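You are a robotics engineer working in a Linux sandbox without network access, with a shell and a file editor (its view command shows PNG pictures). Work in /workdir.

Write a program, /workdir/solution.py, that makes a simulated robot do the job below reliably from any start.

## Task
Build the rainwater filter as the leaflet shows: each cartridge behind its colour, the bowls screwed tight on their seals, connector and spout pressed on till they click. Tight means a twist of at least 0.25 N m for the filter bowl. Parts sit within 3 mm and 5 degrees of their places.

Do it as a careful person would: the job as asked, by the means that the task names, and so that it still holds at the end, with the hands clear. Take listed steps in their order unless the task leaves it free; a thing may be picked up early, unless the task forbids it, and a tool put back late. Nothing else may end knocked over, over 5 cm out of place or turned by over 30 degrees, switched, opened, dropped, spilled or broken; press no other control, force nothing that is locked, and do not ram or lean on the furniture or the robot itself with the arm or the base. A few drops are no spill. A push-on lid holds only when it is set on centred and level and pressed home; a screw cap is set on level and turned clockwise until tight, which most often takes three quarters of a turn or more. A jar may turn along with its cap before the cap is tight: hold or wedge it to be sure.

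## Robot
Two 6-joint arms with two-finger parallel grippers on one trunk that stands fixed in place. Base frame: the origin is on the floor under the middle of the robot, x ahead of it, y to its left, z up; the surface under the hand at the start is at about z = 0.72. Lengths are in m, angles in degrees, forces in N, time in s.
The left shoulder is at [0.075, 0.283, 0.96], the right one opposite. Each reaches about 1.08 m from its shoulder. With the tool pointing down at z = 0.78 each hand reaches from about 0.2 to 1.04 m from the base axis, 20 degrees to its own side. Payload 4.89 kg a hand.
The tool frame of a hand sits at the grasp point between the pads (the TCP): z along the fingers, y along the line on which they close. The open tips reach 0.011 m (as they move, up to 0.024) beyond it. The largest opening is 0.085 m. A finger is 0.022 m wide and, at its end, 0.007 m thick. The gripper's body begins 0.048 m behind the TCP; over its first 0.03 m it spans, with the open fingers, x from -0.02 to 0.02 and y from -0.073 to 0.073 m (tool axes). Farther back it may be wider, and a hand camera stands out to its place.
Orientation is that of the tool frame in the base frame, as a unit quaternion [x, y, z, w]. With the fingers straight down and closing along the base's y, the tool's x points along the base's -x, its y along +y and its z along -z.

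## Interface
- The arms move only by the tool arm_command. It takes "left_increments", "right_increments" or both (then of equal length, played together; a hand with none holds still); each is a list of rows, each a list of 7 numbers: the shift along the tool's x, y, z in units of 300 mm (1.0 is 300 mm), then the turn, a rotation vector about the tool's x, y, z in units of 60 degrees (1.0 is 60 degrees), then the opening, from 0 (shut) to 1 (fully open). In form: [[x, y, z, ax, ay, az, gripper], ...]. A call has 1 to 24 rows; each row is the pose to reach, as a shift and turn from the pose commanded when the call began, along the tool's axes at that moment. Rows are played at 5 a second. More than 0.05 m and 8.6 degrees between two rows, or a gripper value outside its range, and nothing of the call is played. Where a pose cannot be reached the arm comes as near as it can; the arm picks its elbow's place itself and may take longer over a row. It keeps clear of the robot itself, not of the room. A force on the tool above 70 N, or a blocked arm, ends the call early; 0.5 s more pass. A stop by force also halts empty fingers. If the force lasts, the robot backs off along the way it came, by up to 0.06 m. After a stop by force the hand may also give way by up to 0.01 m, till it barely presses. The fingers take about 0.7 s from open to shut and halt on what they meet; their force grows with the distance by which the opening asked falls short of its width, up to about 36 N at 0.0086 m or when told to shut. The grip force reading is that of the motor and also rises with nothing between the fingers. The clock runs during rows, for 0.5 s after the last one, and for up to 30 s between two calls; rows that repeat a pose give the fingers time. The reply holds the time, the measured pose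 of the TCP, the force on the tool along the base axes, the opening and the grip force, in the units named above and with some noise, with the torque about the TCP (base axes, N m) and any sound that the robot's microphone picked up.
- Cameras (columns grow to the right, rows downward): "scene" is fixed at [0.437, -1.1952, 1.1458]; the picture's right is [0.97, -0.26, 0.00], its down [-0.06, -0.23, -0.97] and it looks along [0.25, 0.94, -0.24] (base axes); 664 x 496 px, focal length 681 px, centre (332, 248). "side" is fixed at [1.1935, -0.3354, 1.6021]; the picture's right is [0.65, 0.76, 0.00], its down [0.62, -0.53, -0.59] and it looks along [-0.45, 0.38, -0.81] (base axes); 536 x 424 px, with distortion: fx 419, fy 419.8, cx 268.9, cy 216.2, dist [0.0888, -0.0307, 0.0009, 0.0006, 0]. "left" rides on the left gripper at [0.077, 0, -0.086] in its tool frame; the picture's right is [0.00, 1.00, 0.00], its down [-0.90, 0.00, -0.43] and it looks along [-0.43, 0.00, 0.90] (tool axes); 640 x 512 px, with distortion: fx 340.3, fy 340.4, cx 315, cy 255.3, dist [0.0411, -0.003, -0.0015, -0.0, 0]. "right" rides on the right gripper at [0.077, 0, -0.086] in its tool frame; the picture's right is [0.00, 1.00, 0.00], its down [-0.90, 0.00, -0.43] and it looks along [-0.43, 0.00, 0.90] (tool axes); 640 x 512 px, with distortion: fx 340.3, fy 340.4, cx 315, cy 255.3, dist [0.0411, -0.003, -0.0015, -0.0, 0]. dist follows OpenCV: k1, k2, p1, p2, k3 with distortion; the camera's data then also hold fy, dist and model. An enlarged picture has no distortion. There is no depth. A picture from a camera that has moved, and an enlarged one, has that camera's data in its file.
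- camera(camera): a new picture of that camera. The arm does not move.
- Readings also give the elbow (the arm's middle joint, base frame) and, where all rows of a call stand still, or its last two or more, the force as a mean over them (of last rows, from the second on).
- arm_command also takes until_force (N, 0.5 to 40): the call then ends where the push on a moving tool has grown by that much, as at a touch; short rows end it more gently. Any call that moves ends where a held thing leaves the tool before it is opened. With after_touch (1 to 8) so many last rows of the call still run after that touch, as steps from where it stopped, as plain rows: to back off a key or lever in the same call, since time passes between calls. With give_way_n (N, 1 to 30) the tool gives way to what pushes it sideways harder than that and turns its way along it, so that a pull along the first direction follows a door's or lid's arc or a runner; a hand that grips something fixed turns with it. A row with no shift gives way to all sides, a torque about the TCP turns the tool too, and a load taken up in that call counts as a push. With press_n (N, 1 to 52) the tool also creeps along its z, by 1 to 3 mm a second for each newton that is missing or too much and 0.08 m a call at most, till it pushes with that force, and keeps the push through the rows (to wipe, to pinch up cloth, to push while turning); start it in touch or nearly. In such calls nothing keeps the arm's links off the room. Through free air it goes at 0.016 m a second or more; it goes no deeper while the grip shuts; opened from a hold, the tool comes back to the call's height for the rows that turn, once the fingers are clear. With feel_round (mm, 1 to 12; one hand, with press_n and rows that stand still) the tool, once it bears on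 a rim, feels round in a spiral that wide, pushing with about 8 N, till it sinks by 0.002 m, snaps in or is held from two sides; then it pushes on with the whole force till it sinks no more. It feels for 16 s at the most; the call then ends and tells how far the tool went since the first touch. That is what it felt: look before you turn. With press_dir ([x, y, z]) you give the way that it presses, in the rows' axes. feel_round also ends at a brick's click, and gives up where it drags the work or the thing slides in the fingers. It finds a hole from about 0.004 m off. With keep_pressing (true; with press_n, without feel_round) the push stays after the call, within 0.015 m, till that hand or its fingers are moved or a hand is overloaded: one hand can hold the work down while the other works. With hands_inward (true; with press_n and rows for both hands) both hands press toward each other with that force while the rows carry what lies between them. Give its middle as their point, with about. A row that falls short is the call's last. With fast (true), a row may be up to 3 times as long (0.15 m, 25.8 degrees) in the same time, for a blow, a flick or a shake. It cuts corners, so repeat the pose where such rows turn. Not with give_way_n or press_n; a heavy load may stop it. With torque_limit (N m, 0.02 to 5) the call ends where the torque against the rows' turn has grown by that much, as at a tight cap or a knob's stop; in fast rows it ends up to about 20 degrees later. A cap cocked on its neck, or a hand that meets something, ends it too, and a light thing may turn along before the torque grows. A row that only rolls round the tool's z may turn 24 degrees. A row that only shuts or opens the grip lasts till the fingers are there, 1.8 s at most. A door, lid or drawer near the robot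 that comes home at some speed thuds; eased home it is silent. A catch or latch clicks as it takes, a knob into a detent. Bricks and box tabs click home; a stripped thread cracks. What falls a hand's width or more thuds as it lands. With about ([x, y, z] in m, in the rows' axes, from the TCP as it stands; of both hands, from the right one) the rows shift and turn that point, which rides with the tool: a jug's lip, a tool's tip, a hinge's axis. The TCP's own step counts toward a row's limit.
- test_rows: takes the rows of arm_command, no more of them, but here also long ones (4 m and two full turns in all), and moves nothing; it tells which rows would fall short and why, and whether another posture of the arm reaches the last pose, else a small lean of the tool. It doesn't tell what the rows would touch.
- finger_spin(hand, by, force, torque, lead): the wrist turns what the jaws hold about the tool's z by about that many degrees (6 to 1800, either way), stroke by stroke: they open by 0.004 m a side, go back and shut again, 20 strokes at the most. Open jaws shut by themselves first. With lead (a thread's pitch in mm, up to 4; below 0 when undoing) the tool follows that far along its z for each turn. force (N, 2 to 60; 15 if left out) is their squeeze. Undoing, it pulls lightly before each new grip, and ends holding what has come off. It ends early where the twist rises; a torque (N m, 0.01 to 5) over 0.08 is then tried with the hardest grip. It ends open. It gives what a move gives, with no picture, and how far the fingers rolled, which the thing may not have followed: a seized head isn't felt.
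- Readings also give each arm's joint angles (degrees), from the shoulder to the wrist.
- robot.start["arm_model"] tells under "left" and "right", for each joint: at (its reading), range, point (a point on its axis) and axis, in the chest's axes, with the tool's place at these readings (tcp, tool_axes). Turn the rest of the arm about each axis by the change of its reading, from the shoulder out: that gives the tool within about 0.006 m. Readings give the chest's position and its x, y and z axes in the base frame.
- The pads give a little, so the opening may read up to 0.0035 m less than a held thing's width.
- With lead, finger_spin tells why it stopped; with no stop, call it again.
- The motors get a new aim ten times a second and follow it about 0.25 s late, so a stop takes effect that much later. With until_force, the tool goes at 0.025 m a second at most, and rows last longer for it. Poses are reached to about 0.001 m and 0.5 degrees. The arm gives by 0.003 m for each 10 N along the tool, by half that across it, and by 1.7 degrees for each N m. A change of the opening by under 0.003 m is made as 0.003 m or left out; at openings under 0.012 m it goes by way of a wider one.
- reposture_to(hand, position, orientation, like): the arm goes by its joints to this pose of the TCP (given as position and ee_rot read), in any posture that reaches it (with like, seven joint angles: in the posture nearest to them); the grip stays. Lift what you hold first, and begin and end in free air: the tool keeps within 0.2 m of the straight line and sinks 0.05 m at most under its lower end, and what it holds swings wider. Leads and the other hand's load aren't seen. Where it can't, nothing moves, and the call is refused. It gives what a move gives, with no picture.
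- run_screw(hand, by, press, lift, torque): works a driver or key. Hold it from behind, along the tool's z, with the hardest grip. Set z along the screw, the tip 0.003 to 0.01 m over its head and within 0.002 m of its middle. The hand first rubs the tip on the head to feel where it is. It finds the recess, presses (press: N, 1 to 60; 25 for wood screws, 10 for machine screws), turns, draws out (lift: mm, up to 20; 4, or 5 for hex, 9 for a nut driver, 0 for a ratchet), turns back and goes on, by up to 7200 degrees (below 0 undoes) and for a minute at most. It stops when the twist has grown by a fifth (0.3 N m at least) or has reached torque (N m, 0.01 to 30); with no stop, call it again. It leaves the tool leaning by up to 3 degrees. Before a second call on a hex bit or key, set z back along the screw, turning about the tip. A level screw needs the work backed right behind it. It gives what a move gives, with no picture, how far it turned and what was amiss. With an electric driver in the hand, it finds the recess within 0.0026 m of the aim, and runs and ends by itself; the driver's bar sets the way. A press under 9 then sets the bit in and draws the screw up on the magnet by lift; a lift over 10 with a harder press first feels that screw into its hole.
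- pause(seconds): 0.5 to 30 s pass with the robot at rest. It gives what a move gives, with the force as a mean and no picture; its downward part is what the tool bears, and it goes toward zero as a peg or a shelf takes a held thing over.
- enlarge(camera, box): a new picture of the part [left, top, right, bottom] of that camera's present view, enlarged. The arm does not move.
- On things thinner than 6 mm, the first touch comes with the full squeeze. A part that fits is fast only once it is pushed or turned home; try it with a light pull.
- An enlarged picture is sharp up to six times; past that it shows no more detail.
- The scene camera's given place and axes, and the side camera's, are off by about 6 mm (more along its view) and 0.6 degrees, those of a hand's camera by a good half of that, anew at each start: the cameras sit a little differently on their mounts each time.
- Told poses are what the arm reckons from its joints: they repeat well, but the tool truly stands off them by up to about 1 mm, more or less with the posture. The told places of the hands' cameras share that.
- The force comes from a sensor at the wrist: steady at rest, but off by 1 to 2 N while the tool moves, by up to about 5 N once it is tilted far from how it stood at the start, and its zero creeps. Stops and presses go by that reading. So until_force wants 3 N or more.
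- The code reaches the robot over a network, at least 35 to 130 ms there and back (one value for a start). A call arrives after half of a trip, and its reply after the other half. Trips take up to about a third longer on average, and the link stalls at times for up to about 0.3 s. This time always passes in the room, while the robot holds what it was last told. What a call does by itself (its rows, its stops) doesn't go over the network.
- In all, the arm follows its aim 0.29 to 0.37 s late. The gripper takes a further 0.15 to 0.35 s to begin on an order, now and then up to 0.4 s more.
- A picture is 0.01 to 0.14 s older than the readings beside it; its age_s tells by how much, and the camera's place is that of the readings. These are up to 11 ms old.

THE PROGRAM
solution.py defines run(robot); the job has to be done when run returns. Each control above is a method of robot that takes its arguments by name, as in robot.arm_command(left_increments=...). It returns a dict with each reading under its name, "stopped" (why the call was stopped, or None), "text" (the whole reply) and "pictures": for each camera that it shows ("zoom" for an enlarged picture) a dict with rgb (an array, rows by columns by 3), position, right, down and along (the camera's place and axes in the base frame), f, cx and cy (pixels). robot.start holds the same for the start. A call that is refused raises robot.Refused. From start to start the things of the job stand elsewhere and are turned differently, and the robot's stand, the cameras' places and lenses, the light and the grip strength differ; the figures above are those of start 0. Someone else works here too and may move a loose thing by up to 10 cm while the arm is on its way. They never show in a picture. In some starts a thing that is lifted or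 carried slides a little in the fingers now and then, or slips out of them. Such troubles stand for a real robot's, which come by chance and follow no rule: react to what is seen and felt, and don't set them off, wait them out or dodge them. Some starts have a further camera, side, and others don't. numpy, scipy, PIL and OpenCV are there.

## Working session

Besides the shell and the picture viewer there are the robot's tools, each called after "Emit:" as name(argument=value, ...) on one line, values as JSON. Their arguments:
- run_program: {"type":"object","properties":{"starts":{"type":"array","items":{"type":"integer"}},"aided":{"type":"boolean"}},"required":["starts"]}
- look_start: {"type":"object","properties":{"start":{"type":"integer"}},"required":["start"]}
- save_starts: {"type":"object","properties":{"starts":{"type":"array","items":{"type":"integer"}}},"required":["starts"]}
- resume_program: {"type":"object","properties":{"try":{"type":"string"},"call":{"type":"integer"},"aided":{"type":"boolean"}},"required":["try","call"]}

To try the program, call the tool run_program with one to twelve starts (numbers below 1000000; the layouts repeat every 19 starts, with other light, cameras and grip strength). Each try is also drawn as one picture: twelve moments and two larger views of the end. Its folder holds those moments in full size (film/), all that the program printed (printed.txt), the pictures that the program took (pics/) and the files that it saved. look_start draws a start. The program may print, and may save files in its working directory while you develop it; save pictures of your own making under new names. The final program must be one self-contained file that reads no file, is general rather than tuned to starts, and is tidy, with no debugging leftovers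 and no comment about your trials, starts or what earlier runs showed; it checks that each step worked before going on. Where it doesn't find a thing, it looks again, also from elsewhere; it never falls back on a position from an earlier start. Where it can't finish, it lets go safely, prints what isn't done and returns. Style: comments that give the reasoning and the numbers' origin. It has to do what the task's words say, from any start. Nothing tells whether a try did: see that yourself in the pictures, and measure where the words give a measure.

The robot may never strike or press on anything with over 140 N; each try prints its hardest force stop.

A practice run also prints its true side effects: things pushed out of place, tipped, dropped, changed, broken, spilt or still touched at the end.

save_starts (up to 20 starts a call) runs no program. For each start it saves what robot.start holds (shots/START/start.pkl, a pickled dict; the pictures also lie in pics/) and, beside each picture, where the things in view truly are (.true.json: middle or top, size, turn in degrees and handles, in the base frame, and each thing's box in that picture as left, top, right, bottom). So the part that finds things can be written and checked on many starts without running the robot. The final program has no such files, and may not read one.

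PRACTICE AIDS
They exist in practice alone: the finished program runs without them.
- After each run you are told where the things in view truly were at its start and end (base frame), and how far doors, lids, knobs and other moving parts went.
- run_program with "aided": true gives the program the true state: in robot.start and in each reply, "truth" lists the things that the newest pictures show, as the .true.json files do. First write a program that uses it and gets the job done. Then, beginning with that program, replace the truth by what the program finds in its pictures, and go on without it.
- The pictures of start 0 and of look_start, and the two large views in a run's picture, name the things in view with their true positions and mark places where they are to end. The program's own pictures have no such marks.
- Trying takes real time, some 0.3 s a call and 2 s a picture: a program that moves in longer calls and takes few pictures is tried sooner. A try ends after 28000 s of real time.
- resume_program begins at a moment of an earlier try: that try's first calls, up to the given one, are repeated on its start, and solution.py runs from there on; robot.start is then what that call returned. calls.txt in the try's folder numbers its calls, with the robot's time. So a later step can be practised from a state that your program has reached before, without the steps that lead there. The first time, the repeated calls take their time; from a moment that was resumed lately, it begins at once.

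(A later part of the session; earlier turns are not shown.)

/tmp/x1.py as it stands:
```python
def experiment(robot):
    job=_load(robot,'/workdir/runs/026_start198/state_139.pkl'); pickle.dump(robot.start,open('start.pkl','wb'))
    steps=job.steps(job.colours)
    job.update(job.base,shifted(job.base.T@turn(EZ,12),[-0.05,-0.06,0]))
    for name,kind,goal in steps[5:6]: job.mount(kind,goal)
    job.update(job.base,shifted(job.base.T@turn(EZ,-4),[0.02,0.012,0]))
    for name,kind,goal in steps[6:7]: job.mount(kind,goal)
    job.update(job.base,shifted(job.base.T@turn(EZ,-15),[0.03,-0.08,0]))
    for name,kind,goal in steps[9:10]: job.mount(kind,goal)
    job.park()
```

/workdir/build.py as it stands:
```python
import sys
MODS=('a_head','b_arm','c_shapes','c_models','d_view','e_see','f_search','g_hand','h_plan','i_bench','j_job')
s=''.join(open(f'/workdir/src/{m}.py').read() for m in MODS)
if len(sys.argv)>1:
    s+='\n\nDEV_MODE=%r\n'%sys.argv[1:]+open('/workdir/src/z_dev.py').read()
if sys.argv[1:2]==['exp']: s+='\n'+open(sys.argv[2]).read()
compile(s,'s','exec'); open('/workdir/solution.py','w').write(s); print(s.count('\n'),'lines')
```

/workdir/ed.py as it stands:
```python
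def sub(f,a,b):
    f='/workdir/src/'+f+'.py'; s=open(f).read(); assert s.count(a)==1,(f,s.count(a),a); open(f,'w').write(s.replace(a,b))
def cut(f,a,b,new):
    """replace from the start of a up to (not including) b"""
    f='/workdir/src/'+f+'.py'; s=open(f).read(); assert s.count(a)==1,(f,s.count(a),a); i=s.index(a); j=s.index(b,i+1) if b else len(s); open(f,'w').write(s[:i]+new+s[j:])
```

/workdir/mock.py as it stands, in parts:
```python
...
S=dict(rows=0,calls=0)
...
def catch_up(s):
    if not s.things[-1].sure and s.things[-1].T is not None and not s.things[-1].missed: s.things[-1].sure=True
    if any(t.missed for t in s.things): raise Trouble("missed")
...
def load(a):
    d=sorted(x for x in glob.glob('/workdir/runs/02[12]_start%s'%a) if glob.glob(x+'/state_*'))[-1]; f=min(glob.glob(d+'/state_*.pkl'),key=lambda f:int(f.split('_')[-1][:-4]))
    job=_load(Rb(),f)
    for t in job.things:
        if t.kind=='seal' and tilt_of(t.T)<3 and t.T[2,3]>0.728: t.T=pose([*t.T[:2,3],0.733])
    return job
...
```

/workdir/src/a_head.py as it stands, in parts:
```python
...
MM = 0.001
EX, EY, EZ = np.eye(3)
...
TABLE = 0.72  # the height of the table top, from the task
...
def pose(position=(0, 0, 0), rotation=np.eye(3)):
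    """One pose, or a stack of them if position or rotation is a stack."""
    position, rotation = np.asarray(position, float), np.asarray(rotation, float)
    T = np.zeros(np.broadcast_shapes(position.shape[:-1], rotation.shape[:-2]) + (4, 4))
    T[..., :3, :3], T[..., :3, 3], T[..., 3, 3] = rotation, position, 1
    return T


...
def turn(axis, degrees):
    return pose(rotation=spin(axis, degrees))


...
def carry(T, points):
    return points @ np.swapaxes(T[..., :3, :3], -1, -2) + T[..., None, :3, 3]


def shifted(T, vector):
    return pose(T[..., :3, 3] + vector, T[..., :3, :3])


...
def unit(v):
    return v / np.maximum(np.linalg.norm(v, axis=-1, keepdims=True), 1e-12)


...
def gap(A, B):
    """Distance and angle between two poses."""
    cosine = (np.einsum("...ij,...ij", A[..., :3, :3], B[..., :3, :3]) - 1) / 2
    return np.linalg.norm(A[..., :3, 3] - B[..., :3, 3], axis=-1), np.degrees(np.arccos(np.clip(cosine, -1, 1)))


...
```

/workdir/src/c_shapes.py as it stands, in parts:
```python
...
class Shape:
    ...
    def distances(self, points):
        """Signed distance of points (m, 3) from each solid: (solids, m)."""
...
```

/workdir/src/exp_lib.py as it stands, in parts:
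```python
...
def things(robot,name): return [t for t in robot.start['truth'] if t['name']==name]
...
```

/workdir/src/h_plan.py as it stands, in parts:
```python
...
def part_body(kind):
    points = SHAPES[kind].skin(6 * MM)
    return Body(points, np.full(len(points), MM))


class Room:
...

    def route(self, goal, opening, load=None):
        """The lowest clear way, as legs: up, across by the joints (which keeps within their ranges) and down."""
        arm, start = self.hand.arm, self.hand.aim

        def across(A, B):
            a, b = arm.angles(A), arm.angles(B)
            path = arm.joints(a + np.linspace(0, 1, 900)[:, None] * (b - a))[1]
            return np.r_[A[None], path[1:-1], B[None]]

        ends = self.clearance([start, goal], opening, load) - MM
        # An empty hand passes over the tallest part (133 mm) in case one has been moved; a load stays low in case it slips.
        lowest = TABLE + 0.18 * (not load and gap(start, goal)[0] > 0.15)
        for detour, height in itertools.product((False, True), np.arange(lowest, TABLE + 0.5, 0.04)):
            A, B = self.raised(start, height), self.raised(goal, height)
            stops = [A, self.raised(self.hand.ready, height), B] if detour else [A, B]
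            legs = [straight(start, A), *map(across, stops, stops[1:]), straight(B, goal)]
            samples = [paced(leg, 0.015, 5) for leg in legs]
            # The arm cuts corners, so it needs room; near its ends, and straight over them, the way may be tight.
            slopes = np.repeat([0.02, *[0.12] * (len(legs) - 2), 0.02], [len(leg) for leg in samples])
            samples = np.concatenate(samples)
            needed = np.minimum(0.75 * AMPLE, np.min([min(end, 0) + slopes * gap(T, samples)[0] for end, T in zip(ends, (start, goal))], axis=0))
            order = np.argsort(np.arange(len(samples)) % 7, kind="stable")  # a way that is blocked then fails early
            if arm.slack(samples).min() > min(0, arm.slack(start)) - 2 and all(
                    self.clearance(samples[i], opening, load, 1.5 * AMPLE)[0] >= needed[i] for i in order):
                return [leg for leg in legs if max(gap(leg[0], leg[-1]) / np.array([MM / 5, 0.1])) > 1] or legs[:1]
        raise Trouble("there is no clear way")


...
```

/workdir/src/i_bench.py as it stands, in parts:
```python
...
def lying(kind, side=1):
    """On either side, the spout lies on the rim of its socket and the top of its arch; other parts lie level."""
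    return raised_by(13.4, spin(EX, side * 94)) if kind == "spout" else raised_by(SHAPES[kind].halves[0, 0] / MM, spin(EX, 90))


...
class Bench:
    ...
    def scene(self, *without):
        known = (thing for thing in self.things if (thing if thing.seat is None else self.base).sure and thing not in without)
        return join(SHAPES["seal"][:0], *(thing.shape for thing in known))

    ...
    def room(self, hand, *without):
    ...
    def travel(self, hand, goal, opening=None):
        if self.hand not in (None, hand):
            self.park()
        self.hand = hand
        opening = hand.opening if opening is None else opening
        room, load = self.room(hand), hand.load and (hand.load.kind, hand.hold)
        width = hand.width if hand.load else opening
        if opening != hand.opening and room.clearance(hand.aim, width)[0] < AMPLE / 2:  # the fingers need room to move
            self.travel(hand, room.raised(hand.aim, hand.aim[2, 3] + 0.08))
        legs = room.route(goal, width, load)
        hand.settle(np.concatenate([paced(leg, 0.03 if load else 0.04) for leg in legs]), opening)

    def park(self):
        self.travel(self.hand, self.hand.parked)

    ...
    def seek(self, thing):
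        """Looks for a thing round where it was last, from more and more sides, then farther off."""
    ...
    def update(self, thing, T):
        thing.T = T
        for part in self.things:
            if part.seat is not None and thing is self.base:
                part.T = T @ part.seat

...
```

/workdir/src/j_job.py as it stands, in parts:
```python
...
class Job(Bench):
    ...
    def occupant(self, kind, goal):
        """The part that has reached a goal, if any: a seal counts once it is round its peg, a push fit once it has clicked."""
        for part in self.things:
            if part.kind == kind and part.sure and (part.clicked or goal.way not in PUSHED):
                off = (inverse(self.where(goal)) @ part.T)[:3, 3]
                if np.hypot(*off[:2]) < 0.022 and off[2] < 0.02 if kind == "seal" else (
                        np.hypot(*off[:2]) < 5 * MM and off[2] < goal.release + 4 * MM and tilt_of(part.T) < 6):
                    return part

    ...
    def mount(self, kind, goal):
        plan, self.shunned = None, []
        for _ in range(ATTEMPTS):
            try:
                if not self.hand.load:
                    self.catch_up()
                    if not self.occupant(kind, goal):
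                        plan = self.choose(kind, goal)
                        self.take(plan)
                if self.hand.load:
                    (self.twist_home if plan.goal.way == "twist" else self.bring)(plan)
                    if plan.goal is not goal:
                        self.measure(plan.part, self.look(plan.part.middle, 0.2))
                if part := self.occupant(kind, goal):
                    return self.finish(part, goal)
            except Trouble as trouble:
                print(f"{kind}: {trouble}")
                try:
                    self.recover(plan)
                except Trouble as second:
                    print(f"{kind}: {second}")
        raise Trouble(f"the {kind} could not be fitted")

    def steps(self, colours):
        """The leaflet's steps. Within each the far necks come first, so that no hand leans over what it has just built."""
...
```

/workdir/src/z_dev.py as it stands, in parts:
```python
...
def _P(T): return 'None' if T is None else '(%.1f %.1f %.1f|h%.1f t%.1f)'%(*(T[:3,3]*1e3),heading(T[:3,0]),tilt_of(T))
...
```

```bash
cd /workdir; cat > /tmp/e.py <<'E'
from ed import *
sub('h_plan','def route(self, goal, opening, load=None):','def route(self, goal, opening, load, lowest):')
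cut('h_plan',"        # An empty hand passes over the tallest part","        for detour, height",'')
sub('i_bench','''        legs = room.route(goal, width, load)
''','''        # An empty hand passes over the tallest part (133 mm) in case one has been moved; a load stays low in case it slips.
        # While something is astray, both pass over the built filter's height (170 mm); a load hangs down by up to 120 mm.
        if any(thing.missed for thing in self.things) or not self.base.sure:
            lowest = 0.2 + 0.12 * bool(load)
        else:
            lowest = 0.18 * (not load and gap(hand.aim, goal)[0] > 0.15)
        legs = room.route(goal, width, load, TABLE + lowest)
''')
sub('j_job','''np.hypot(*off[:2]) < 5 * MM and off[2] < goal.release + 4 * MM and''','''np.hypot(*off[:2]) < 5 * MM and -0.01 < off[2] < goal.release + 4 * MM and''')
sub('j_job','''                    self.catch_up()
''','''                    self.catch_up()
                    if not self.base.sure:
                        self.seek(self.base)
''')
E
PYTHONPATH=. python3 /tmp/e.py; python3 mock.py 199 | cut -c1-300; python3 build.py full;  python3 -c "import solution"
```

```text
199 9  sea:r38(0,0) sea:r38(0,0) sea:r37(0,0) whi:l16(0,0) blu:l1(0,0) bla:l3(0,0) bow:l11(0,0) [l0/330] bow:l11(0,0) [l0/330] bow:l11(0,0) [l0/330] con:r22(0,0) spo:r138(0,0)>base0 spo:r110(35,35) rows 1157 maxy 0.48 cpu 12
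2099 lines
```

```bash
cd /workdir; for d in runs/026_* runs/027_*; do echo $d $(stat -c %y $d/solution.py | cut -c12-19) $(stat -c %y $d/start.pkl | cut -c12-19) $(stat -c %y $d/log.txt | cut -c12-19); done; free -m; df -h /workdir | tail -1; du -sh runs
```

```text
runs/026_start194 07:28:09 07:28:10 07:28:52
runs/026_start197 07:28:56 07:28:57 08:24:37
runs/026_start198 07:28:07 07:28:08 07:53:01
runs/026_start203 07:28:10 07:28:11 07:53:50
runs/026_start205 07:28:09 07:28:11 07:56:49
runs/026_start207 07:29:01 07:29:03 07:55:53
runs/027_start198 08:42:00 08:46:30 09:25:48
               total        used        free      shared  buff/cache   available
Mem:            3984         363        3321          13         533        3621
Swap:              0           0           0
/dev/vda        252G  4.3G   77G   6% /
2.7G	runs
```

Emit:
run_program(starts=[213,218,220,223,227,219,212,221], aided=true)

```text
start 213: the program ran to its end; ended at 835 s after 437 calls; force stops 0; side effects: none; picture: runs/028_start213/film.png
truly, at the start (base frame, m): filter base middle [0.574, 0.392, 0.754], turned 151.0 degrees; bowl seal middle [0.692, 0.108, 0.735], turned -73.0 degrees; white cartridge middle [0.566, 0.719, 0.77], turned -21.0 degrees; bowl seal middle [0.773, 0.133, 0.735], turned -73.0 degrees; blue cartridge middle [0.386, 0.601, 0.77], turned -13.0 degrees; bowl seal middle [0.854, 0.158, 0.735], turned -73.0 degrees; black cartridge middle [0.587, 0.601, 0.77], turned -21.0 degrees; filter bowl middle [0.21, 0.59, 0.78], turned -26.0 degrees; filter bowl middle [0.334, 0.696, 0.78], turned -40.0 degrees; filter bowl middle [0.391, 0.765, 0.78], turned -46.0 degrees; hose connector middle [0.94, 0.258, 0.748], turned -55.0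 degrees; swivel spout middle [0.958, 0.324, 0.728], turned -90.0 degrees; seal rest middle [0.773, 0.133, 0.726], turned 17.0 degrees
truly, at the end (base frame, m): filter base middle [0.574, 0.392, 0.754], turned 151.0 degrees; bowl seal middle [0.654, 0.348, 0.752], turned -58.0 degrees; white cartridge middle [0.653, 0.348, 0.818], turned -64.0 degrees; bowl seal middle [0.574, 0.393, 0.752], turned -41.0 degrees; blue cartridge middle [0.574, 0.391, 0.818], turned -41.0 degrees; bowl seal middle [0.496, 0.436, 0.752], turned -40.0 degrees; black cartridge middle [0.495, 0.435, 0.818], turned -33.0 degrees; filter bowl middle [0.495, 0.435, 0.815], turned -75.0 degrees; filter bowl middle [0.574, 0.392, 0.815], turned -89.0 degrees; filter bowl middle [0.653, 0.349, 0.815], turned -109.0 degrees; hose connector middle [0.711, 0.317, 0.783], turned -54.0 degrees; swivel spout middle [0.416, 0.479, 0.822], turned 151.0 degrees
the filter is built

start 218: the program ran to its end; ended at 817 s after 423 calls; force stops 0; side effects: none; picture: runs/028_start218/film.png
truly, at the start (base frame, m): filter base middle [0.699, -0.033, 0.754], turned -118.0 degrees; bowl seal middle [0.595, -0.284, 0.735], turned -98.0 degrees; white cartridge middle [0.877, 0.164, 0.77], turned -170.0 degrees; bowl seal middle [0.679, -0.296, 0.735], turned -98.0 degrees; blue cartridge middle [0.659, 0.202, 0.77], turned -59.0 degrees; bowl seal middle [0.763, -0.309, 0.735], turned -98.0 degrees; black cartridge middle [0.778, 0.271, 0.77], turned -66.0 degrees; filter bowl middle [0.633, 0.331, 0.78], turned -80.0 degrees; filter bowl middle [0.761, 0.346, 0.78], turned -83.0 degrees; filter bowl middle [0.891, 0.334, 0.78], turned -54.0 degrees; hose connector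 middle [0.924, -0.338, 0.748], turned 58.0 degrees; swivel spout middle [0.9, -0.227, 0.798], turned -88.0 degrees; seal rest middle [0.679, -0.296, 0.726], turned -8.0 degrees
truly, at the end (base frame, m): filter base middle [0.698, -0.032, 0.754], turned -118.0 degrees; bowl seal middle [0.698, -0.033, 0.752], turned -83.0 degrees; white cartridge middle [0.74, 0.047, 0.818], turned 178.0 degrees; bowl seal middle [0.655, -0.111, 0.752], turned -81.0 degrees; blue cartridge middle [0.698, -0.032, 0.818], turned -87.0 degrees; bowl seal middle [0.742, 0.047, 0.752], turned -66.0 degrees; black cartridge middle [0.655, -0.111, 0.818], turned -64.0 degrees; filter bowl middle [0.698, -0.032, 0.815], turned -115.0 degrees; filter bowl middle [0.655, -0.112, 0.815], turned -116.0 degrees; filter bowl middle [0.741, 0.047, 0.815], turned -74.0 degrees; hose connector middle [0.773, 0.105, 0.783], turned 90.0 degrees; swivel spout middle [0.612, -0.191, 0.822], turned -118.0 degrees
the filter is built

start 220: the program ran to its end; ended at 842 s after 442 calls; force stops 0; side effects: none; picture: runs/028_start220/film.png
truly, at the start (base frame, m): filter base middle [0.76, 0.02, 0.754], turned -144.0 degrees; bowl seal middle [0.617, -0.353, 0.735], turned -60.0 degrees; white cartridge middle [0.862, 0.218, 0.77], turned -125.0 degrees; bowl seal middle [0.69, -0.31, 0.735], turned -60.0 degrees; blue cartridge middle [0.668, 0.243, 0.77], turned -111.0 degrees; bowl seal middle [0.764, -0.268, 0.735], turned -60.0 degrees; black cartridge middle [0.768, 0.224, 0.77], turned -60.0 degrees; filter bowl middle [0.668, 0.319, 0.78], turned -96.0 degrees; filter bowl middle [0.749, 0.299, 0.78], turned 82.0 degrees; filter bowl middle [0.911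, 0.341, 0.78], turned 55.0 degrees; hose connector middle [0.943, -0.338, 0.748], turned -175.0 degrees; swivel spout middle [0.878, -0.22, 0.798], turned -96.0 degrees; seal rest middle [0.69, -0.31, 0.726], turned 30.0 degrees; spout stand middle [0.881, -0.196, 0.735], turned -96.0 degrees
truly, at the end (base frame, m): filter base middle [0.76, 0.02, 0.754], turned -144.0 degrees; bowl seal middle [0.687, -0.033, 0.752], turned -38.0 degrees; white cartridge middle [0.833, 0.073, 0.818], turned -133.0 degrees; bowl seal middle [0.76, 0.019, 0.752], turned -38.0 degrees; blue cartridge middle [0.76, 0.02, 0.818], turned -90.0 degrees; bowl seal middle [0.833, 0.072, 0.752], turned -82.0 degrees; black cartridge middle [0.687, -0.032, 0.818], turned -53.0 degrees; filter bowl middle [0.76, 0.02, 0.815], turned -126.0 degrees; filter bowl middle [0.833, 0.073, 0.815], turned 66.0 degrees; filter bowl middle [0.687, -0.033, 0.815], turned 24.0 degrees; hose connector middle [0.887, 0.112, 0.783], turned -123.0 degrees; swivel spout middle [0.614, -0.086, 0.822], turned -144.0 degrees
the filter is built

start 223: the program ran to its end; ended at 941 s after 465 calls; force stops 0; side effects: none; picture: runs/028_start223/film.png
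truly, at the start (base frame, m): filter base middle [0.664, 0.031, 0.754], turned -100.0 degrees; bowl seal middle [0.557, -0.282, 0.735], turned -78.0 degrees; white cartridge middle [0.806, 0.324, 0.77], turned -59.0 degrees; bowl seal middle [0.64, -0.265, 0.735], turned -78.0 degrees; blue cartridge middle [0.53, 0.208, 0.77], turned -82.0 degrees; bowl seal middle [0.723, -0.247, 0.735], turned -78.0 degrees; black cartridge middle [0.812, 0.217, 0.77], turned -128.0 degrees; filter bowl middle [0.623, 0.353, 0.78], turned -92.0 degrees; filter bowl middle [0.709, 0.401, 0.78], turned -138.0 degrees; filter bowl middle [0.911, 0.394, 0.78], turned -100.0 degrees; hose connector middle [0.82, -0.42, 0.748], turned -93.0 degrees; swivel spout middle [0.897, -0.286, 0.728], turned 32.0 degrees; seal rest middle [0.64, -0.265, 0.726], turned 12.0 degrees; spout stand middle [0.84, -0.15, 0.735], turned -90.0 degrees
truly, at the end (base frame, m): filter base middle [0.662, 0.031, 0.754], turned -101.0 degrees; bowl seal middle [0.679, 0.12, 0.752], turned -43.0 degrees; white cartridge middle [0.678, 0.119, 0.818], turned -67.0 degrees; bowl seal middle [0.663, 0.031, 0.752], turned -55.0 degrees; blue cartridge middle [0.662, 0.031, 0.818], turned -99.0 degrees; bowl seal middle [0.645, -0.057, 0.752], turned -72.0 degrees; black cartridge middle [0.646, -0.057, 0.818], turned -156.0 degrees; filter bowl middle [0.645, -0.058, 0.815], turned -139.0 degrees; filter bowl middle [0.678, 0.119, 0.815], turned -170.0 degrees; filter bowl middle [0.662, 0.031, 0.815], turned -151.0 degrees; hose connector middle [0.691, 0.184, 0.783], turned -28.0 degrees; swivel spout middle [0.629, -0.147, 0.822], turned -100.0 degrees
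seal: it slipped out of the fingers
bowl: it slipped out of the fingers
the filter is built

start 227: the program ran to its end; ended at 908 s after 463 calls; force stops 0; side effects: none; picture: runs/028_start227/film.png
truly, at the start (base frame, m): filter base middle [0.78, 0.007, 0.754], turned -4.0 degrees; bowl seal middle [0.675, -0.336, 0.735], turned -70.0 degrees; white cartridge middle [0.811, 0.309, 0.77], turned 45.0 degrees; bowl seal middle [0.755, -0.307, 0.735], turned -70.0 degrees; blue cartridge middle [0.809, 0.198, 0.77], turned -36.0 degrees; bowl seal middle [0.835, -0.279, 0.735], turned -70.0 degrees; black cartridge middle [0.675, 0.15, 0.77], turned 41.0 degrees; filter bowl middle [0.726, 0.37, 0.78], turned -88.0 degrees; filter bowl middle [0.817, 0.431, 0.78], turned -68.0 degrees; filter bowl middle [0.981, 0.313, 0.78], turned -72.0 degrees; hose connector middle [0.922, -0.276, 0.748], turned -122.0 degrees; swivel spout middle [0.837, -0.143, 0.798], turned -120.0 degrees; seal rest middle [0.755, -0.307, 0.726], turned 20.0 degrees; spout stand middle [0.849, -0.121, 0.735], turned -120.0 degrees
truly, at the end (base frame, m): filter base middle [0.777, 0.008, 0.754], turned -4.0 degrees; bowl seal middle [0.777, 0.009, 0.752], turned -49.0 degrees; white cartridge middle [0.687, 0.014, 0.818], turned 27.0 degrees; bowl seal middle [0.687, 0.014, 0.752], turned -46.0 degrees; blue cartridge middle [0.777, 0.009, 0.818], turned -54.0 degrees; bowl seal middle [0.867, 0.003, 0.752], turned -95.0 degrees; black cartridge middle [0.867, 0.002, 0.818], turned 39.0 degrees; filter bowl middle [0.777, 0.008, 0.815], turned -128.0 degrees; filter bowl middle [0.687, 0.014, 0.815], turned -109.0 degrees; filter bowl middle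 [0.867, 0.003, 0.815], turned -97.0 degrees; hose connector middle [0.622, 0.018, 0.783], turned -95.0 degrees; swivel spout middle [0.958, -0.003, 0.822], turned -3.0 degrees
the filter is built

start 219: the program ran to its end; ended at 827 s after 417 calls; force stops 0; side effects: none; picture: runs/028_start219/film.png
truly, at the start (base frame, m): filter base middle [0.749, 0.063, 0.754], turned 142.0 degrees; bowl seal middle [0.611, -0.26, 0.735], turned -90.0 degrees; white cartridge middle [0.816, 0.341, 0.77], turned -89.0 degrees; bowl seal middle [0.696, -0.259, 0.735], turned -90.0 degrees; blue cartridge middle [0.587, 0.277, 0.77], turned -27.0 degrees; bowl seal middle [0.781, -0.259, 0.735], turned -90.0 degrees; black cartridge middle [0.8, 0.282, 0.77], turned -168.0 degrees; filter bowl middle [0.648, 0.377, 0.78], turned 38.0 degrees; filter bowl middle [0.757, 0.429, 0.78], turned -72.0 degrees; filter bowl middle [0.955, 0.283, 0.78], turned -106.0 degrees; hose connector middle [0.756, -0.385, 0.748], turned -74.0 degrees; swivel spout middle [0.88, -0.221, 0.798], turned -102.0 degrees; seal rest middle [0.696, -0.259, 0.726], turned 0.0 degrees; spout stand middle [0.885, -0.197, 0.735], turned -102.0 degrees
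truly, at the end (base frame, m): filter base middle [0.747, 0.063, 0.754], turned 142.0 degrees; bowl seal middle [0.748, 0.064, 0.752], turned -61.0 degrees; white cartridge middle [0.817, 0.007, 0.818], turned -135.0 degrees; bowl seal middle [0.676, 0.119, 0.752], turned -49.0 degrees; blue cartridge middle [0.747, 0.064, 0.818], turned -49.0 degrees; bowl seal middle [0.817, 0.008, 0.752], turned -59.0 degrees; black cartridge middle [0.676, 0.119, 0.818], turned -175.0 degrees; filter bowl middle [0.747, 0.063, 0.815], turned -4.0 degrees; filter bowl middle [0.818, 0.008, 0.815], turned -116.0 degrees; filter bowl middle [0.676, 0.119, 0.815], turned -119.0 degrees; hose connector middle [0.87, -0.033, 0.783], turned -82.0 degrees; swivel spout middle [0.605, 0.175, 0.822], turned 141.0 degrees
the filter is built

start 212: the program ran to its end; ended at 970 s after 466 calls; force stops 0; side effects: none; picture: runs/028_start212/film.png
truly, at the start (base frame, m): filter base middle [0.766, 0.06, 0.754], turned -14.0 degrees; bowl seal middle [0.622, -0.268, 0.735], turned -95.0 degrees; white cartridge middle [0.869, 0.208, 0.77], turned 22.0 degrees; bowl seal middle [0.707, -0.275, 0.735], turned -95.0 degrees; blue cartridge middle [0.7, 0.287, 0.77], turned -20.0 degrees; bowl seal middle [0.792, -0.281, 0.735], turned -95.0 degrees; black cartridge middle [0.767, 0.292, 0.77], turned -67.0 degrees; filter bowl middle [0.603, 0.341, 0.78], turned -123.0 degrees; filter bowl middle [0.732, 0.382, 0.78], turned -126.0 degrees; filter bowl middle [0.942, 0.357, 0.78], turned -84.0 degrees; hose connector middle [0.806, -0.455, 0.748], turned -127.0 degrees; swivel spout middle [0.915, -0.271, 0.735], turned -178.0 degrees; seal rest middle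 [0.707, -0.275, 0.726], turned -5.0 degrees
truly, at the end (base frame, m): filter base middle [0.764, 0.061, 0.754], turned -14.0 degrees; bowl seal middle [0.851, 0.04, 0.752], turned -124.0 degrees; white cartridge middle [0.676, 0.082, 0.818], turned 9.0 degrees; bowl seal middle [0.677, 0.082, 0.752], turned -66.0 degrees; blue cartridge middle [0.764, 0.061, 0.818], turned -33.0 degrees; bowl seal middle [0.764, 0.062, 0.752], turned -66.0 degrees; black cartridge middle [0.852, 0.04, 0.818], turned -79.0 degrees; filter bowl middle [0.677, 0.082, 0.815], turned -142.0 degrees; filter bowl middle [0.764, 0.061, 0.815], turned -160.0 degrees; filter bowl middle [0.852, 0.04, 0.815], turned -103.0 degrees; hose connector middle [0.613, 0.098, 0.783], turned -96.0 degrees; swivel spout middle [0.94, 0.019, 0.822], turned -12.0 degrees
spout: it lies otherwise than was thought
the filter is built

start 221: the program ran to its end; ended at 957 s after 473 calls; force stops 0; side effects: none; picture: runs/028_start221/film.png
truly, at the start (base frame, m): filter base middle [0.551, 0.359, 0.754], turned -69.0 degrees; bowl seal middle [0.711, 0.105, 0.735], turned -31.0 degrees; white cartridge middle [0.516, 0.688, 0.77], turned -8.0 degrees; bowl seal middle [0.754, 0.178, 0.735], turned -31.0 degrees; blue cartridge middle [0.373, 0.501, 0.77], turned -156.0 degrees; bowl seal middle [0.796, 0.231, 0.741], turned 6.0 degrees; black cartridge middle [0.429, 0.627, 0.77], turned -48.0 degrees; filter bowl middle [0.217, 0.571, 0.78], turned -74.0 degrees; filter bowl middle [0.339, 0.66, 0.78], turned 5.0 degrees; filter bowl middle [0.446, 0.814, 0.78], turned -77.0 degrees; hose connector middle [0.91, 0.119, 0.748], turned -61.0 degrees; swivel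 spout middle [0.836, 0.257, 0.737], turned 164.0 degrees; seal rest middle [0.754, 0.178, 0.726], turned 59.0 degrees
truly, at the end (base frame, m): filter base middle [0.55, 0.359, 0.754], turned -69.0 degrees; bowl seal middle [0.517, 0.442, 0.752], turned 8.0 degrees; white cartridge middle [0.517, 0.442, 0.818], turned -31.0 degrees; bowl seal middle [0.55, 0.358, 0.752], turned -8.0 degrees; blue cartridge middle [0.549, 0.359, 0.818], turned 166.0 degrees; bowl seal middle [0.583, 0.275, 0.752], turned -69.0 degrees; black cartridge middle [0.582, 0.275, 0.818], turned -101.0 degrees; filter bowl middle [0.582, 0.275, 0.815], turned -148.0 degrees; filter bowl middle [0.55, 0.359, 0.815], turned -57.0 degrees; filter bowl middle [0.517, 0.443, 0.815], turned -123.0 degrees; hose connector middle [0.493, 0.504, 0.783], turned 36.0 degrees; swivel spout middle [0.615, 0.191, 0.822], turned -69.0 degrees
seal: it lies otherwise than was thought
the filter is built
```

```bash
cd /workdir; for d in runs/028_*; do echo $d $(stat -c %y $d/solution.py | cut -c12-19) $(stat -c %y $d/log.txt | cut -c12-19) leant $(grep -c leant $d/log.txt) $(tail -1 $d/log.txt); done
```

```text
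runs/028_start212 09:33:58 10:24:03 leant 0 466 970 END real 3003 cpu 304
runs/028_start213 09:32:48 10:18:12 leant 0 437 835 END real 2722 cpu 168
runs/028_start218 09:34:07 10:14:42 leant 0 423 817 END real 2433 cpu 66
runs/028_start219 09:32:51 10:16:36 leant 0 417 827 END real 2624 cpu 67
runs/028_start220 09:32:52 10:18:22 leant 0 442 842 END real 2727 cpu 73
runs/028_start221 09:32:51 10:24:54 leant 0 473 957 END real 3121 cpu 181
runs/028_start223 09:33:58 10:20:31 leant 0 465 940 END real 2791 cpu 81
runs/028_start227 09:34:07 10:21:02 leant 0 463 908 END real 2814 cpu 64
```

```bash
cd /workdir; cp -r src src_bak3; cat > /tmp/m10.py <<'E'
# perturbed layouts: m10.py seed count
import sys; A_=sys.argv[1:]; sys.argv=sys.argv[:1]; __name__='x'
exec(open('/workdir/mock.py').read())
ATTEMPTS=10; _p=print; print=lambda *a,**k:S.__setitem__('line',S['line']+' <'+a[0].split(':')[-1][:14]+'>')
def perturbed(seed):
    rng=np.random.default_rng(seed)
    a=rng.choice([190,191,192,193,194,195,196,197,198,199,201,202,203,204,205,206,207,208]); job=load(a); sp=job.things[-1]
    others=job.scene(job.base,sp); B=job.base.T; outward=unit(job.starts.mean(0)*[1,1,0])
    for _ in range(500):
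        T=shifted(B,[*rng.normal(0,0.03,2),0])@turn(EZ,rng.uniform(0,360)); P=carry(T,part_body('base').points)
        if others.distances(P).min()>0.025 and (P@outward).min()>(job.ground@outward).min()-0.01: job.update(job.base,T); break
    others=job.scene(sp)
    if rng.uniform()<0.3: sp.T=job.stand.T@pose(0.012*EZ)@turn(EZ,rng.uniform(0,360))
    else:
      for _ in range(500):
        T=pose([*(job.stand.T[:2,3]+rng.normal(0,0.04,2)),0])@turn(EZ,rng.uniform(0,360))@lying('spout',rng.choice([-1,1]))
        if others.distances(carry(T,part_body('spout').points)).min()>0.001: sp.T=T; break
    sp.sure,sp.missed=True,False
    return a,job
if A_:
  for seed in range(int(A_[0]),int(A_[0])+int(A_[1])):
    a,job=perturbed(seed); sp=job.things[-1]; S.update(line='',rows=0,calls=0,y=0); t=time.time(); head='%d %d base%s spout%s'%(seed,a,_P(job.base.T),_P(sp.T))
    try:
        for name,kind,goal in job.steps(job.colours):
            if kind=='connector' and '<' not in S['line']: S['line']=''
            job.mount(kind,goal)
        job.park()
    except Trouble as e: S['line']+=' FAIL %s'%e
    _p(head,S['line'],'cpu %.0f'%(time.time()-t),flush=True)
E
nohup python3 /tmp/m10.py 0 40 > o1.txt 2>&1 &
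nohup python3 /tmp/m10.py 100 40 > o2.txt 2>&1 &
grep -l crack runs/02[4-8]*/log.txt; for d in runs/028*; do echo $d clicks $(grep -cE "heard.*(click|snap)" $d/log.txt) $(grep -oE "Tz[0-9.]+" $d/log.txt | cut -c3- | sort -n | tail -1); done; cat src/c_shapes.py src/d_view.py src/f_search.py
```

```text
runs/028_start212 clicks 2 0.57
runs/028_start213 clicks 2 0.55
runs/028_start218 clicks 2 0.61
runs/028_start219 clicks 2 0.50
runs/028_start220 clicks 2 0.59
runs/028_start221 clicks 2 0.64
runs/028_start223 clicks 2 0.62
runs/028_start227 clicks 2 0.54


# ---------------------------------------------------------------------------------------------
# Solids: everything is made of boxes and cylinders, for seeing and for keeping clear alike
# ---------------------------------------------------------------------------------------------

class Shape:
    """Boxes and cylinders, each with a frame, half sizes, a form and a paint."""

    # A TUBE is a piece of a thin pipe, seen as one streak rather than by its edges.
    # A RING is a drum with a bore; its second half size is that of its wall.
    BOX, DRUM, TUBE, RING = range(4)

    def __init__(self, frames, halves, forms, paints):
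        self.frames, self.halves, self.forms, self.paints = frames, halves, forms, paints

    def __len__(self):
        return len(self.forms)

    def __getitem__(self, rows):
        return Shape(self.frames[rows], self.halves[rows], self.forms[rows], self.paints[rows])

    def at(self, T):
        return Shape(T @ self.frames, self.halves, self.forms, self.paints)

    def _local(self, points):
        """Points (m, 3) in each solid's frame: (solids, m, 3)."""
        return (points - self.frames[:, None, :3, 3]) @ self.frames[:, :3, :3]

    def distances(self, points):
        """Signed distance of points (m, 3) from each solid: (solids, m)."""
        x, y, z = np.moveaxis(np.abs(self._local(points)), -1, 0)
        hx, hy, hz = self.halves.T[..., None]
        a, b, c = np.where((self.forms == self.BOX)[:, None], x, np.hypot(x, y)) - hx, y - hy, z - hz
        b[self.forms != self.BOX] = -1
        rings = self.forms == self.RING
        b[rings] = -a[rings] - 2 * hy[rings]
        outside = np.sqrt(np.maximum(a, 0) ** 2 + np.maximum(b, 0) ** 2 + np.maximum(c, 0) ** 2)
        return outside + np.minimum(np.maximum(np.maximum(a, b), c), 0)

    def cast(self, eye, rays):
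        """For unit rays (m, 3): how far each goes (inf for a miss), the solid that it hits and the normal there."""
        if not len(self):
            return np.full(len(rays), np.inf), np.zeros(len(rays), int), np.zeros_like(rays)
        o = self._local(eye[None])
        d = rays @ self.frames[:, :3, :3] + 1e-9
        h = self.halves[:, None]
        enter, leave = (-np.sign(d) * h - o) / d, (np.sign(d) * h - o) / d
        a = d[..., 0] ** 2 + d[..., 1] ** 2
        b = d[..., 0] * o[..., 0] + d[..., 1] * o[..., 1]
        square = b * b - a * (o[..., 0] ** 2 + o[..., 1] ** 2 - h[..., 0] ** 2)
        root = np.sqrt(np.maximum(square, 0))
        curved = self.forms != self.BOX
        enter[curved, :, :2] = np.where(square > 0, (-b - root) / a, np.inf)[curved, :, None]
        leave[curved, :, :2] = ((-b + root) / a)[curved, :, None]
        for i in np.flatnonzero(self.forms == self.RING):  # a ray that comes in through the bore meets its far wall
            bore = h[i, 0, 0] - 2 * h[i, 0, 1]
            half_chord = np.sqrt(np.maximum(square[i] - a[i] * (h[i, 0, 0] ** 2 - bore ** 2), 0))
            inside = abs(enter[i].max(-1) * a[i] + b[i]) < half_chord
            enter[i, inside, 0] = ((half_chord - b[i]) / a[i])[inside]
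        near = enter.max(-1)
        near[(near > leave.min(-1)) | (near < 0)] = np.inf
        solid, each = near.argmin(0), np.arange(len(rays))
        depth, face, d = near[solid, each], enter[solid, each].argmax(-1), d[solid, each]
        wall = (o[solid, 0] + np.minimum(depth, 9)[:, None] * d) * [1, 1, 0]
        normal = np.where((curved[solid] & (face < 2))[:, None], unit(wall), -np.sign(d) * np.eye(3)[face])
        return depth, solid, (self.frames[solid, :3, :3] @ normal[..., None])[..., 0]

    def lowest(self):
        """The lowest point of each end of the round solids."""
        drums = self[self.forms != self.BOX]
        axes = drums.frames[:, :3, 2]
        middles = drums.frames[:, :3, 3] - drums.halves[:, :1] * unit(EZ - axes * axes[:, 2:])
        return np.concatenate([middles + side * drums.halves[:, 2:] * axes for side in (-1, 1)])

    def skin(self, spacing):
        """Points all over the surface, shuffled so that any slice of them is a fair sample."""
        points = []
        for frame, half, form in zip(self.frames, self.halves, self.forms):
            steps = [np.linspace(-h, h, int(np.ceil(2 * h / spacing)) + 1) for h in half]
            if form == self.BOX:
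                local = grid(*steps)
                local = local[(np.abs(local) >= half - 1e-9).any(1)]
            elif form == self.RING:
                rim = circle(int(np.ceil(4 * np.pi * half[0] / spacing)))
                local = np.concatenate([rim * (half[0] - half[1] + x) + z * EZ for x, z in grid(steps[1], steps[2])])
            else:
                rim = circle(max(6, int(np.ceil(2 * np.pi * half[0] / spacing)))) * half[0]
                ends = grid(steps[0], steps[1], [-half[2], half[2]])
                local = np.concatenate([rim + z * EZ for z in steps[2]] + [ends[np.hypot(*ends.T[:2]) < half[0]]])
            points.append(carry(frame, local))
        points = np.concatenate(points)
        return np.random.default_rng(0).permutation(points[self.distances(points).min(0) > -0.5 * MM])

    def outline(self, eye, spacing):
        """Points on the edges that may show from the eye, their directions, and the radius of a tube there."""
        rows = []
        for frame, (hx, hy, hz), form in zip(self.frames, self.halves, self.forms):
            half, lines = np.array([hx, hy, hz]), []
            if form == self.BOX:
                for i, (a, b) in itertools.product(range(3), grid([-1, 1], [-1, 1])):
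                    lines.append((np.roll([0, a, b], i) * half, np.eye(3)[i], half[i]))
            elif form == self.TUBE:
                lines.append((np.zeros(3), EZ, max(hz, spacing / 2)))
            else:
                toward = carry(inverse(frame), eye[None])[0]
                spread = np.degrees(np.arccos(min(1, hx / (np.hypot(*toward[:2]) + 1e-9))))
                lines += [(spin(EZ, heading(toward) + s * spread)[:, 0] * hx, EZ, hz) for s in (-1, 1)]
            points, tangents = [], []
            for middle, direction, reach in lines:
                count = int(round(2 * reach / spacing))
                points.append(middle + ((np.arange(count) + 0.5) * 2 / max(count, 1) - 1)[:, None] * reach * direction)
                tangents.append(np.tile(direction, (count, 1)))
            if form in (self.DRUM, self.RING):
                rim = circle(max(8, int(2 * np.pi * hx / spacing)))
                rims = grid((hx, hx - 2 * hy) if form == self.RING else (hx,), (-hz, hz) if hz > 0.3 * MM else (0,))
                points += [rim * radius + z * EZ for radius, z in rims]
                tangents += [np.cross(EZ, rim)] * len(rims)
            points = carry(frame, np.concatenate(points))
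            radius = np.full(len(points), hx * (form == self.TUBE))
            rows.append(np.c_[points, np.concatenate(tangents) @ frame[:3, :3].T, radius])
        rows = np.concatenate(rows)
        return rows[:, :3], rows[:, 3:6], rows[:, 6]


def join(*shapes):
    return Shape(*(np.concatenate([getattr(s, field) for s in shapes]) for field in ("frames", "halves", "forms", "paints")))


def solid(frame, half, form, paint):
    return Shape(frame[None], np.array([half], float), np.array([form]), np.array([list(PAINTS).index(paint)]))


def between(a, b):
    """The frame midway between two points (mm), with z toward the second and x level or along x, and half their distance."""
    a, b = np.array(a) * MM, np.array(b) * MM
    z = unit(b - a)
    x = EX if abs(z[0]) < 1e-6 else unit(np.cross(z, EZ if abs(z[2]) < 0.99 else EY))
    return pose((a + b) / 2, np.stack([x, np.cross(z, x), z], 1)), np.linalg.norm(b - a) / 2


# The makers below take millimetres, as the parts were measured.

def box(xs, ys, zs, paint):
    ranges = np.array([xs, ys, zs]) * MM
    return solid(pose(ranges.mean(1)), np.abs(ranges[:, 1] - ranges[:, 0]) / 2, Shape.BOX, paint)


def bar(a, b, width, thickness, paint):
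    frame, reach = between(a, b)
    return solid(frame, [width * MM / 2, thickness * MM / 2, reach], Shape.BOX, paint)


def rod(a, b, diameter, paint, form=Shape.DRUM):
    frame, reach = between(a, b)
    return solid(frame, [diameter * MM / 2] * 2 + [reach], form, paint)


def drum(diameter, low, high, paint, x=0):
    return rod([x, 0, low], [x, 0, high], diameter, paint)


def ring(diameter, wall, height, paint):
    return solid(pose([0, 0, height * MM / 2]), np.array([diameter, wall, height]) * MM / 2, Shape.RING, paint)


def tube(points, diameter, paint):
    """Each piece runs a little past its ends, so that the bends close."""
    return join(*(rod(a - 0.08 * diameter * unit(b - a), b + 0.08 * diameter * unit(b - a), diameter, paint, Shape.TUBE)
                  for a, b in zip(points[:-1], points[1:])))


# ---------------------------------------------------------------------------------------------
# Pictures
# ---------------------------------------------------------------------------------------------

def sample(image, uv):
    """Bilinear reading of an image at pixels uv (..., 2); cv2.remap takes under 32768 rows at once."""
    flat = uv.reshape(-1, 2).astype(np.float32)
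    padded = np.zeros((-(-max(len(flat), 1) // 1024) * 1024, 2), np.float32)
    padded[:len(flat)] = flat
    values = cv2.remap(image, padded.reshape(-1, 1024, 2), None, cv2.INTER_LINEAR, borderMode=cv2.BORDER_REPLICATE)
    return values.reshape((-1,) + image.shape[2:])[:len(flat)].reshape(uv.shape[:-1] + image.shape[2:])


class View:
    """A picture with its camera (x to the right, y down, z along the line of sight) and the fingers that screen it."""

    def __init__(self, picture, screen=None):
        self.screen = screen
        self.rgb = np.ascontiguousarray(picture["rgb"], np.uint8)
        self.size = np.array(self.rgb.shape[1::-1])
        axes = np.array([picture["right"], picture["down"], picture["along"]], float).T
        self.T = pose(picture["position"], Rotation.from_matrix(axes).as_matrix())
        self.focal = np.array([picture["f"], picture.get("fy", picture["f"])], float)
        self.centre = np.array([picture["cx"], picture["cy"]]) - 0.5  # told from the first pixel's corner
        self.dist = np.array(picture.get("dist", np.zeros(5)), float)

    @property
    def eye(self):
        return self.T[:3, 3]

    def project(self, points):
        """Pixels of points; those behind the camera or far outside its field land outside the picture."""
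        local = (points - self.eye) @ self.T[:3, :3]
        x, y = np.moveaxis(np.clip(local[..., :2] / np.maximum(local[..., 2:], 1e-6), -1.6, 1.6), -1, 0)
        k1, k2, p1, p2, k3 = self.dist
        r2 = x * x + y * y
        radial = 1 + r2 * (k1 + r2 * (k2 + r2 * k3))
        bent = np.stack([x * radial + 2 * p1 * x * y + p2 * (r2 + 2 * x * x),
                         y * radial + 2 * p2 * x * y + p1 * (r2 + 2 * y * y)], -1)
        return bent * self.focal + self.centre

    def rays(self, uv):
        """Unit directions of pixels (n, 2) in the camera's axes."""
        flat = cv2.undistortPoints(((uv - self.centre) / self.focal)[:, None], np.eye(3), self.dist)[:, 0]
        return unit(np.c_[flat, np.ones(len(flat))])

    def inside(self, uv, border=2):
        return ((uv >= border) & (uv <= self.size - 1 - border)).all(-1)

    def balance(self, tint):
        """Takes the colours relative to the table's wood, whose tint in this camera is about known."""
        colours = logs(cv2.resize(np.float32(self.rgb), None, fx=0.25, fy=0.25, interpolation=cv2.INTER_AREA)).reshape(-1, 3)
        weights = np.exp(-((colours[:, 1:] - tint) ** 2).sum(1) / (2 * 0.03 ** 2)) * (colours[:, 0] > np.log(40)) + 1e-3
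        share = weights.sum() / (weights.sum() + 200)
        tint = tint + share * (np.average(colours[:, 1:], 0, weights) - tint)
        wood = np.r_[np.average(colours[:, 0], 0, weights), tint]
        self.colours = logs(cv2.GaussianBlur(np.float32(self.rgb), (0, 0), 0.7)) - np.float32(wood)
        self.tones = tones(logs(self.rgb) - np.float32(wood))


def logs(rgb):
    """Brightness, red over green and blue over green, as logarithms; the 6 keeps the grain of black in bounds."""
    r, g, b = np.moveaxis(np.log(np.float32(rgb) + 6), -1, 0)
    return np.stack([(r + g + b) / 3, r - g, b - g], -1)


def tones(colours):
    """The same on a linear scale, on which a blurred edge stays in its place; hue counts more, as shade leaves it alone."""
    light, red, blue = np.moveaxis(colours, -1, 0)
    g = np.exp(light - (red + blue) / 3)
    r, b = g * np.exp(red), g * np.exp(blue)
    return np.stack([(r + g + b) / 3, 2 * (r - g), 2 * (b - g)], -1)


# ---------------------------------------------------------------------------------------------
# A hand camera sits up to 4 mm and 0.4 degrees off its told place: the table's grain tells how
# ---------------------------------------------------------------------------------------------

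def grain_matches(views, centre):
    """For each pair of views, the points of the table at which they show the same piece of grain."""
    side = np.arange(-0.36, 0.36, MM)
    plane = np.stack([*np.meshgrid(side + centre[0], side + centre[1]), np.full((len(side),) * 2, TABLE)], -1)
    images, masks = [], []
    for view in views:
        uv = view.project(plane)
        grey = np.log(sample(view.rgb.mean(-1, dtype=np.float32), uv) + 8)
        grain = cv2.GaussianBlur(grey, (0, 0), 1) - cv2.GaussianBlur(grey, (0, 0), 4)
        grain /= np.sqrt(cv2.GaussianBlur(grain ** 2, (0, 0), 10)) + 0.004
        images.append(np.clip(128 + 45 * grain, 0, 255).astype(np.uint8))
        # The dark fingers, and the table where it is seen at a flat angle, are left out.
        usable = view.inside(uv) & (grey > np.log(45)) & (unit(view.eye - plane)[..., 2] > 0.6)
        masks.append(np.pad(cv2.erode(np.uint8(usable), np.ones((25, 25)))[28:-28, 28:-28], 28))
    for i, j in itertools.combinations(range(len(views)), 2):
        corners = cv2.goodFeaturesToTrack(images[i], 150, 0.02, 14, mask=masks[i] * masks[j], blockSize=15)
        pairs = []
        for x, y in [] if corners is None else corners[:, 0].astype(int):
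            # A patch of 29 mm is sought within 14 mm, twice what the camera's error can make.
            scores = cv2.matchTemplate(images[j][y - 28:y + 29, x - 28:x + 29], images[i][y - 14:y + 15, x - 14:x + 15],
                                       cv2.TM_CCOEFF_NORMED)
            _, score, _, (u, v) = cv2.minMaxLoc(scores)
            if score > 0.75:
                pairs.append([[x, y], [x + u - 14, y + v - 14]])
        if pairs:
            first, second = np.float32(pairs).swapaxes(0, 1).copy()
            second = cv2.calcOpticalFlowPyrLK(images[i], images[j], first, second, winSize=(29, 29), maxLevel=0,
                                              flags=cv2.OPTFLOW_USE_INITIAL_FLOW)[0]
            yield [(k, plane[0, 0] + np.c_[cells * MM, np.zeros(len(cells))]) for k, cells in ((i, first), (j, second))]


def calibrate(views, centre):
    """Puts the views' cameras right. Gives the correction of the mount, the wood's tint and the number of good matches."""
    told = [view.T for view in views]
    spread = np.array([0.004] * 3 + [0.007] * 3 + [0.002])  # of the mount's shift and turn, and of the table's height
    errors = np.zeros(7)

    def misses(errors):
        def hit(k, rays):
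            camera = told[k] @ nudge(errors[:6])
            rays = rays @ camera[:3, :3].T
            return camera[:2, 3] + rays[:, :2] * (TABLE + errors[6] - camera[2, 3]) / rays[:, 2:]
        return np.concatenate([hit(*a) - hit(*b) for a, b in sightings])

    for _ in range(2):
        matches = list(grain_matches(views, centre))
        if not matches:
            return np.eye(4), np.zeros(2), 0
        sightings = [[(k, carry(inverse(views[k].T), points)) for k, points in pair] for pair in matches]
        for scale in (4 * MM, 2 * MM, MM, MM / 2, MM / 2):  # false matches lose their weight step by step
            weights = 1 / (1 + (misses(errors) ** 2).sum(1, keepdims=True) / scale ** 2)
            errors = least_squares(lambda e: np.r_[(misses(e) * weights).ravel() / (2 * MM), e / spread], errors,
                                   x_scale=spread, method="lm").x
        for view, camera in zip(views, told):
            view.T = camera @ nudge(errors[:6])
    wood = np.concatenate([sample(cv2.blur(np.float32(views[k].rgb), (9, 9)), views[k].project(points)) for (k, points), _ in matches])
    return nudge(errors[:6]), np.median(logs(wood), axis=0)[1:], (np.linalg.norm(misses(errors), axis=1) < MM).sum()


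# ---------------------------------------------------------------------------------------------
# Finding a thing: where do all the pictures show its colours, and not round about?
# ---------------------------------------------------------------------------------------------

def likeness(colours, paints):
    """How well (0 to 1) each colour fits one of the paints rather than the wood, in any shade and at any camera's saturation."""
    fits = []
    for up, side, red, blue, spread in PALETTE[[0, *np.unique(paints)]].astype(np.float32):
        shade = np.maximum(np.maximum(colours[..., 0] - up, side - colours[..., 0]) - 0.2, 0)
        scale = np.clip((colours[..., 1] * red + colours[..., 2] * blue) / (red ** 2 + blue ** 2 + 1e-6), 0.65, 1.25)
        miss = ((colours[..., 1] - scale * red) ** 2 + (colours[..., 2] - scale * blue) ** 2) / spread ** 2 + (shade / 0.2) ** 2
        fits.append(np.exp(-miss / 2))
    best = np.max(fits[1:], axis=0)
    return 1.2 * best / (best + fits[0] + 0.2)


def evidence(view, paints, known):
    """An image of the likeness to the paints, and of where that tells nothing: on the hand and on known things of like paint."""
    alike = likeness(PALETTE[:, [0, 2, 3]], paints) > 0.3
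    masks = join(view.screen, known[alike[known.paints] | (known.forms >= Shape.TUBE)])
    coarse = view.size // 8
    pixels = (grid(range(coarse[1]), range(coarse[0]))[:, ::-1] + 0.5) * view.size / coarse
    hidden = np.isfinite(masks.cast(view.eye, view.rays(pixels) @ view.T[:3, :3].T)[0]).reshape(coarse[::-1])
    free = (cv2.resize(np.float32(hidden), tuple(view.size)) < 0.05).astype(np.float32)
    return np.dstack([likeness(view.colours, paints) * free, free])


def candidates(shape, stances, known, views, centre, radius):
    """The likeliest poses within the radius, best first. Each stance is a pose at the origin, with its possible headings."""
    images = [evidence(view, shape.paints[shape.paints != HOLE], known) for view in views]
    cell = np.clip(np.sort(shape.halves, axis=1)[:, 1].max() / 6, 2.5 * MM, 8 * MM)
    size = np.linalg.norm(shape.skin(0.02), axis=1).max() + 6 * cell
    side, patch = (cell * np.arange(-int(r / cell), int(r / cell) + 1) for r in (radius + size, size))
    cells, near = (np.stack([*np.meshgrid(a, a), np.zeros((len(a), len(a)))], -1) for a in (side, patch))
    cells[..., :2] += centre[:2]
    found = []
    for stance, headings in stances:
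        heights = shape.at(stance).skin(0.01)[:, 2]
        count = int(min(4, np.ptp(heights) / 0.025 + 1))
        layers = np.quantile(heights, (np.arange(count) + 0.5) / count)
        hulls, kernels = [], []
        for z in layers:
            total = np.zeros(cells.shape[:2] + (2,), np.float32)
            for view, image in zip(views, images):
                uv = view.project(cells + z * EZ)
                total += sample(image, uv) * view.inside(uv)[..., None]
            hulls.append((total[..., 0] / (total[..., 1] + 0.3)) ** 2)  # squared, to favour what every view agrees on
            distance = shape.at(stance).distances(near.reshape(-1, 3) + z * EZ).min(0).reshape(near.shape[:2])
            kernels.append(np.float32(np.dstack([distance < cell / 3, (distance > 2 * cell) & (distance < 5 * cell)])))
        best, best_heading = np.full(cells.shape[:2], -1.0), np.zeros(cells.shape[:2])
        for angle in headings:
            matrix = cv2.getRotationMatrix2D((len(patch) // 2,) * 2, -float(angle), 1)
            turned = (cv2.warpAffine(kernel, matrix, kernel.shape[:2]) for kernel in kernels)
            score = np.mean([cv2.filter2D(hull, -1, k[..., 0] / (k[..., 0].sum() + 1e-3) - k[..., 1] / (k[..., 1].sum() + 1e-3))
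                             for hull, k in zip(hulls, turned)], axis=0)
            best_heading[score > best] = angle
            best = np.maximum(best, score)
        best[np.linalg.norm(cells[..., :2] - centre[:2], axis=-1) > radius] = -1
        for row, column in np.argwhere((best == cv2.dilate(best, np.ones((9, 9)))) & (best > 0.02)):
            found.append((best[row, column], pose(cells[row, column]) @ turn(EZ, best_heading[row, column]) @ stance))
    return sorted(found, key=lambda item: -item[0])


def showing(scene, view, points):
    """Which points are in the picture, with none of the scene or the fingers before them."""
    seen = view.inside(view.project(points), 6)
    if seen.any():
        depth = render(join(scene, view.screen), view.eye, points[seen])[1]
        seen[seen] = depth > np.linalg.norm(points[seen] - view.eye, axis=1) - 2 * MM
    return seen


def agreement(shape, others, views):
    """How well (0 to 1) the pictures show a shape's paints where it should be seen, and how many points tell so."""
    points = shape.skin(0.008)[:300]
    paints = shape.paints[shape.paints != HOLE]
    values = np.concatenate([likeness(sample(view.colours, view.project(points)), paints)[showing(join(shape, others), view, points)]
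                             for view in views])
    usual = 0.6 if CHROME in paints else 1  # chrome mirrors the wood over much of its surface
    return min(1, values.sum() / max(len(values), 1) / usual), len(values)
```

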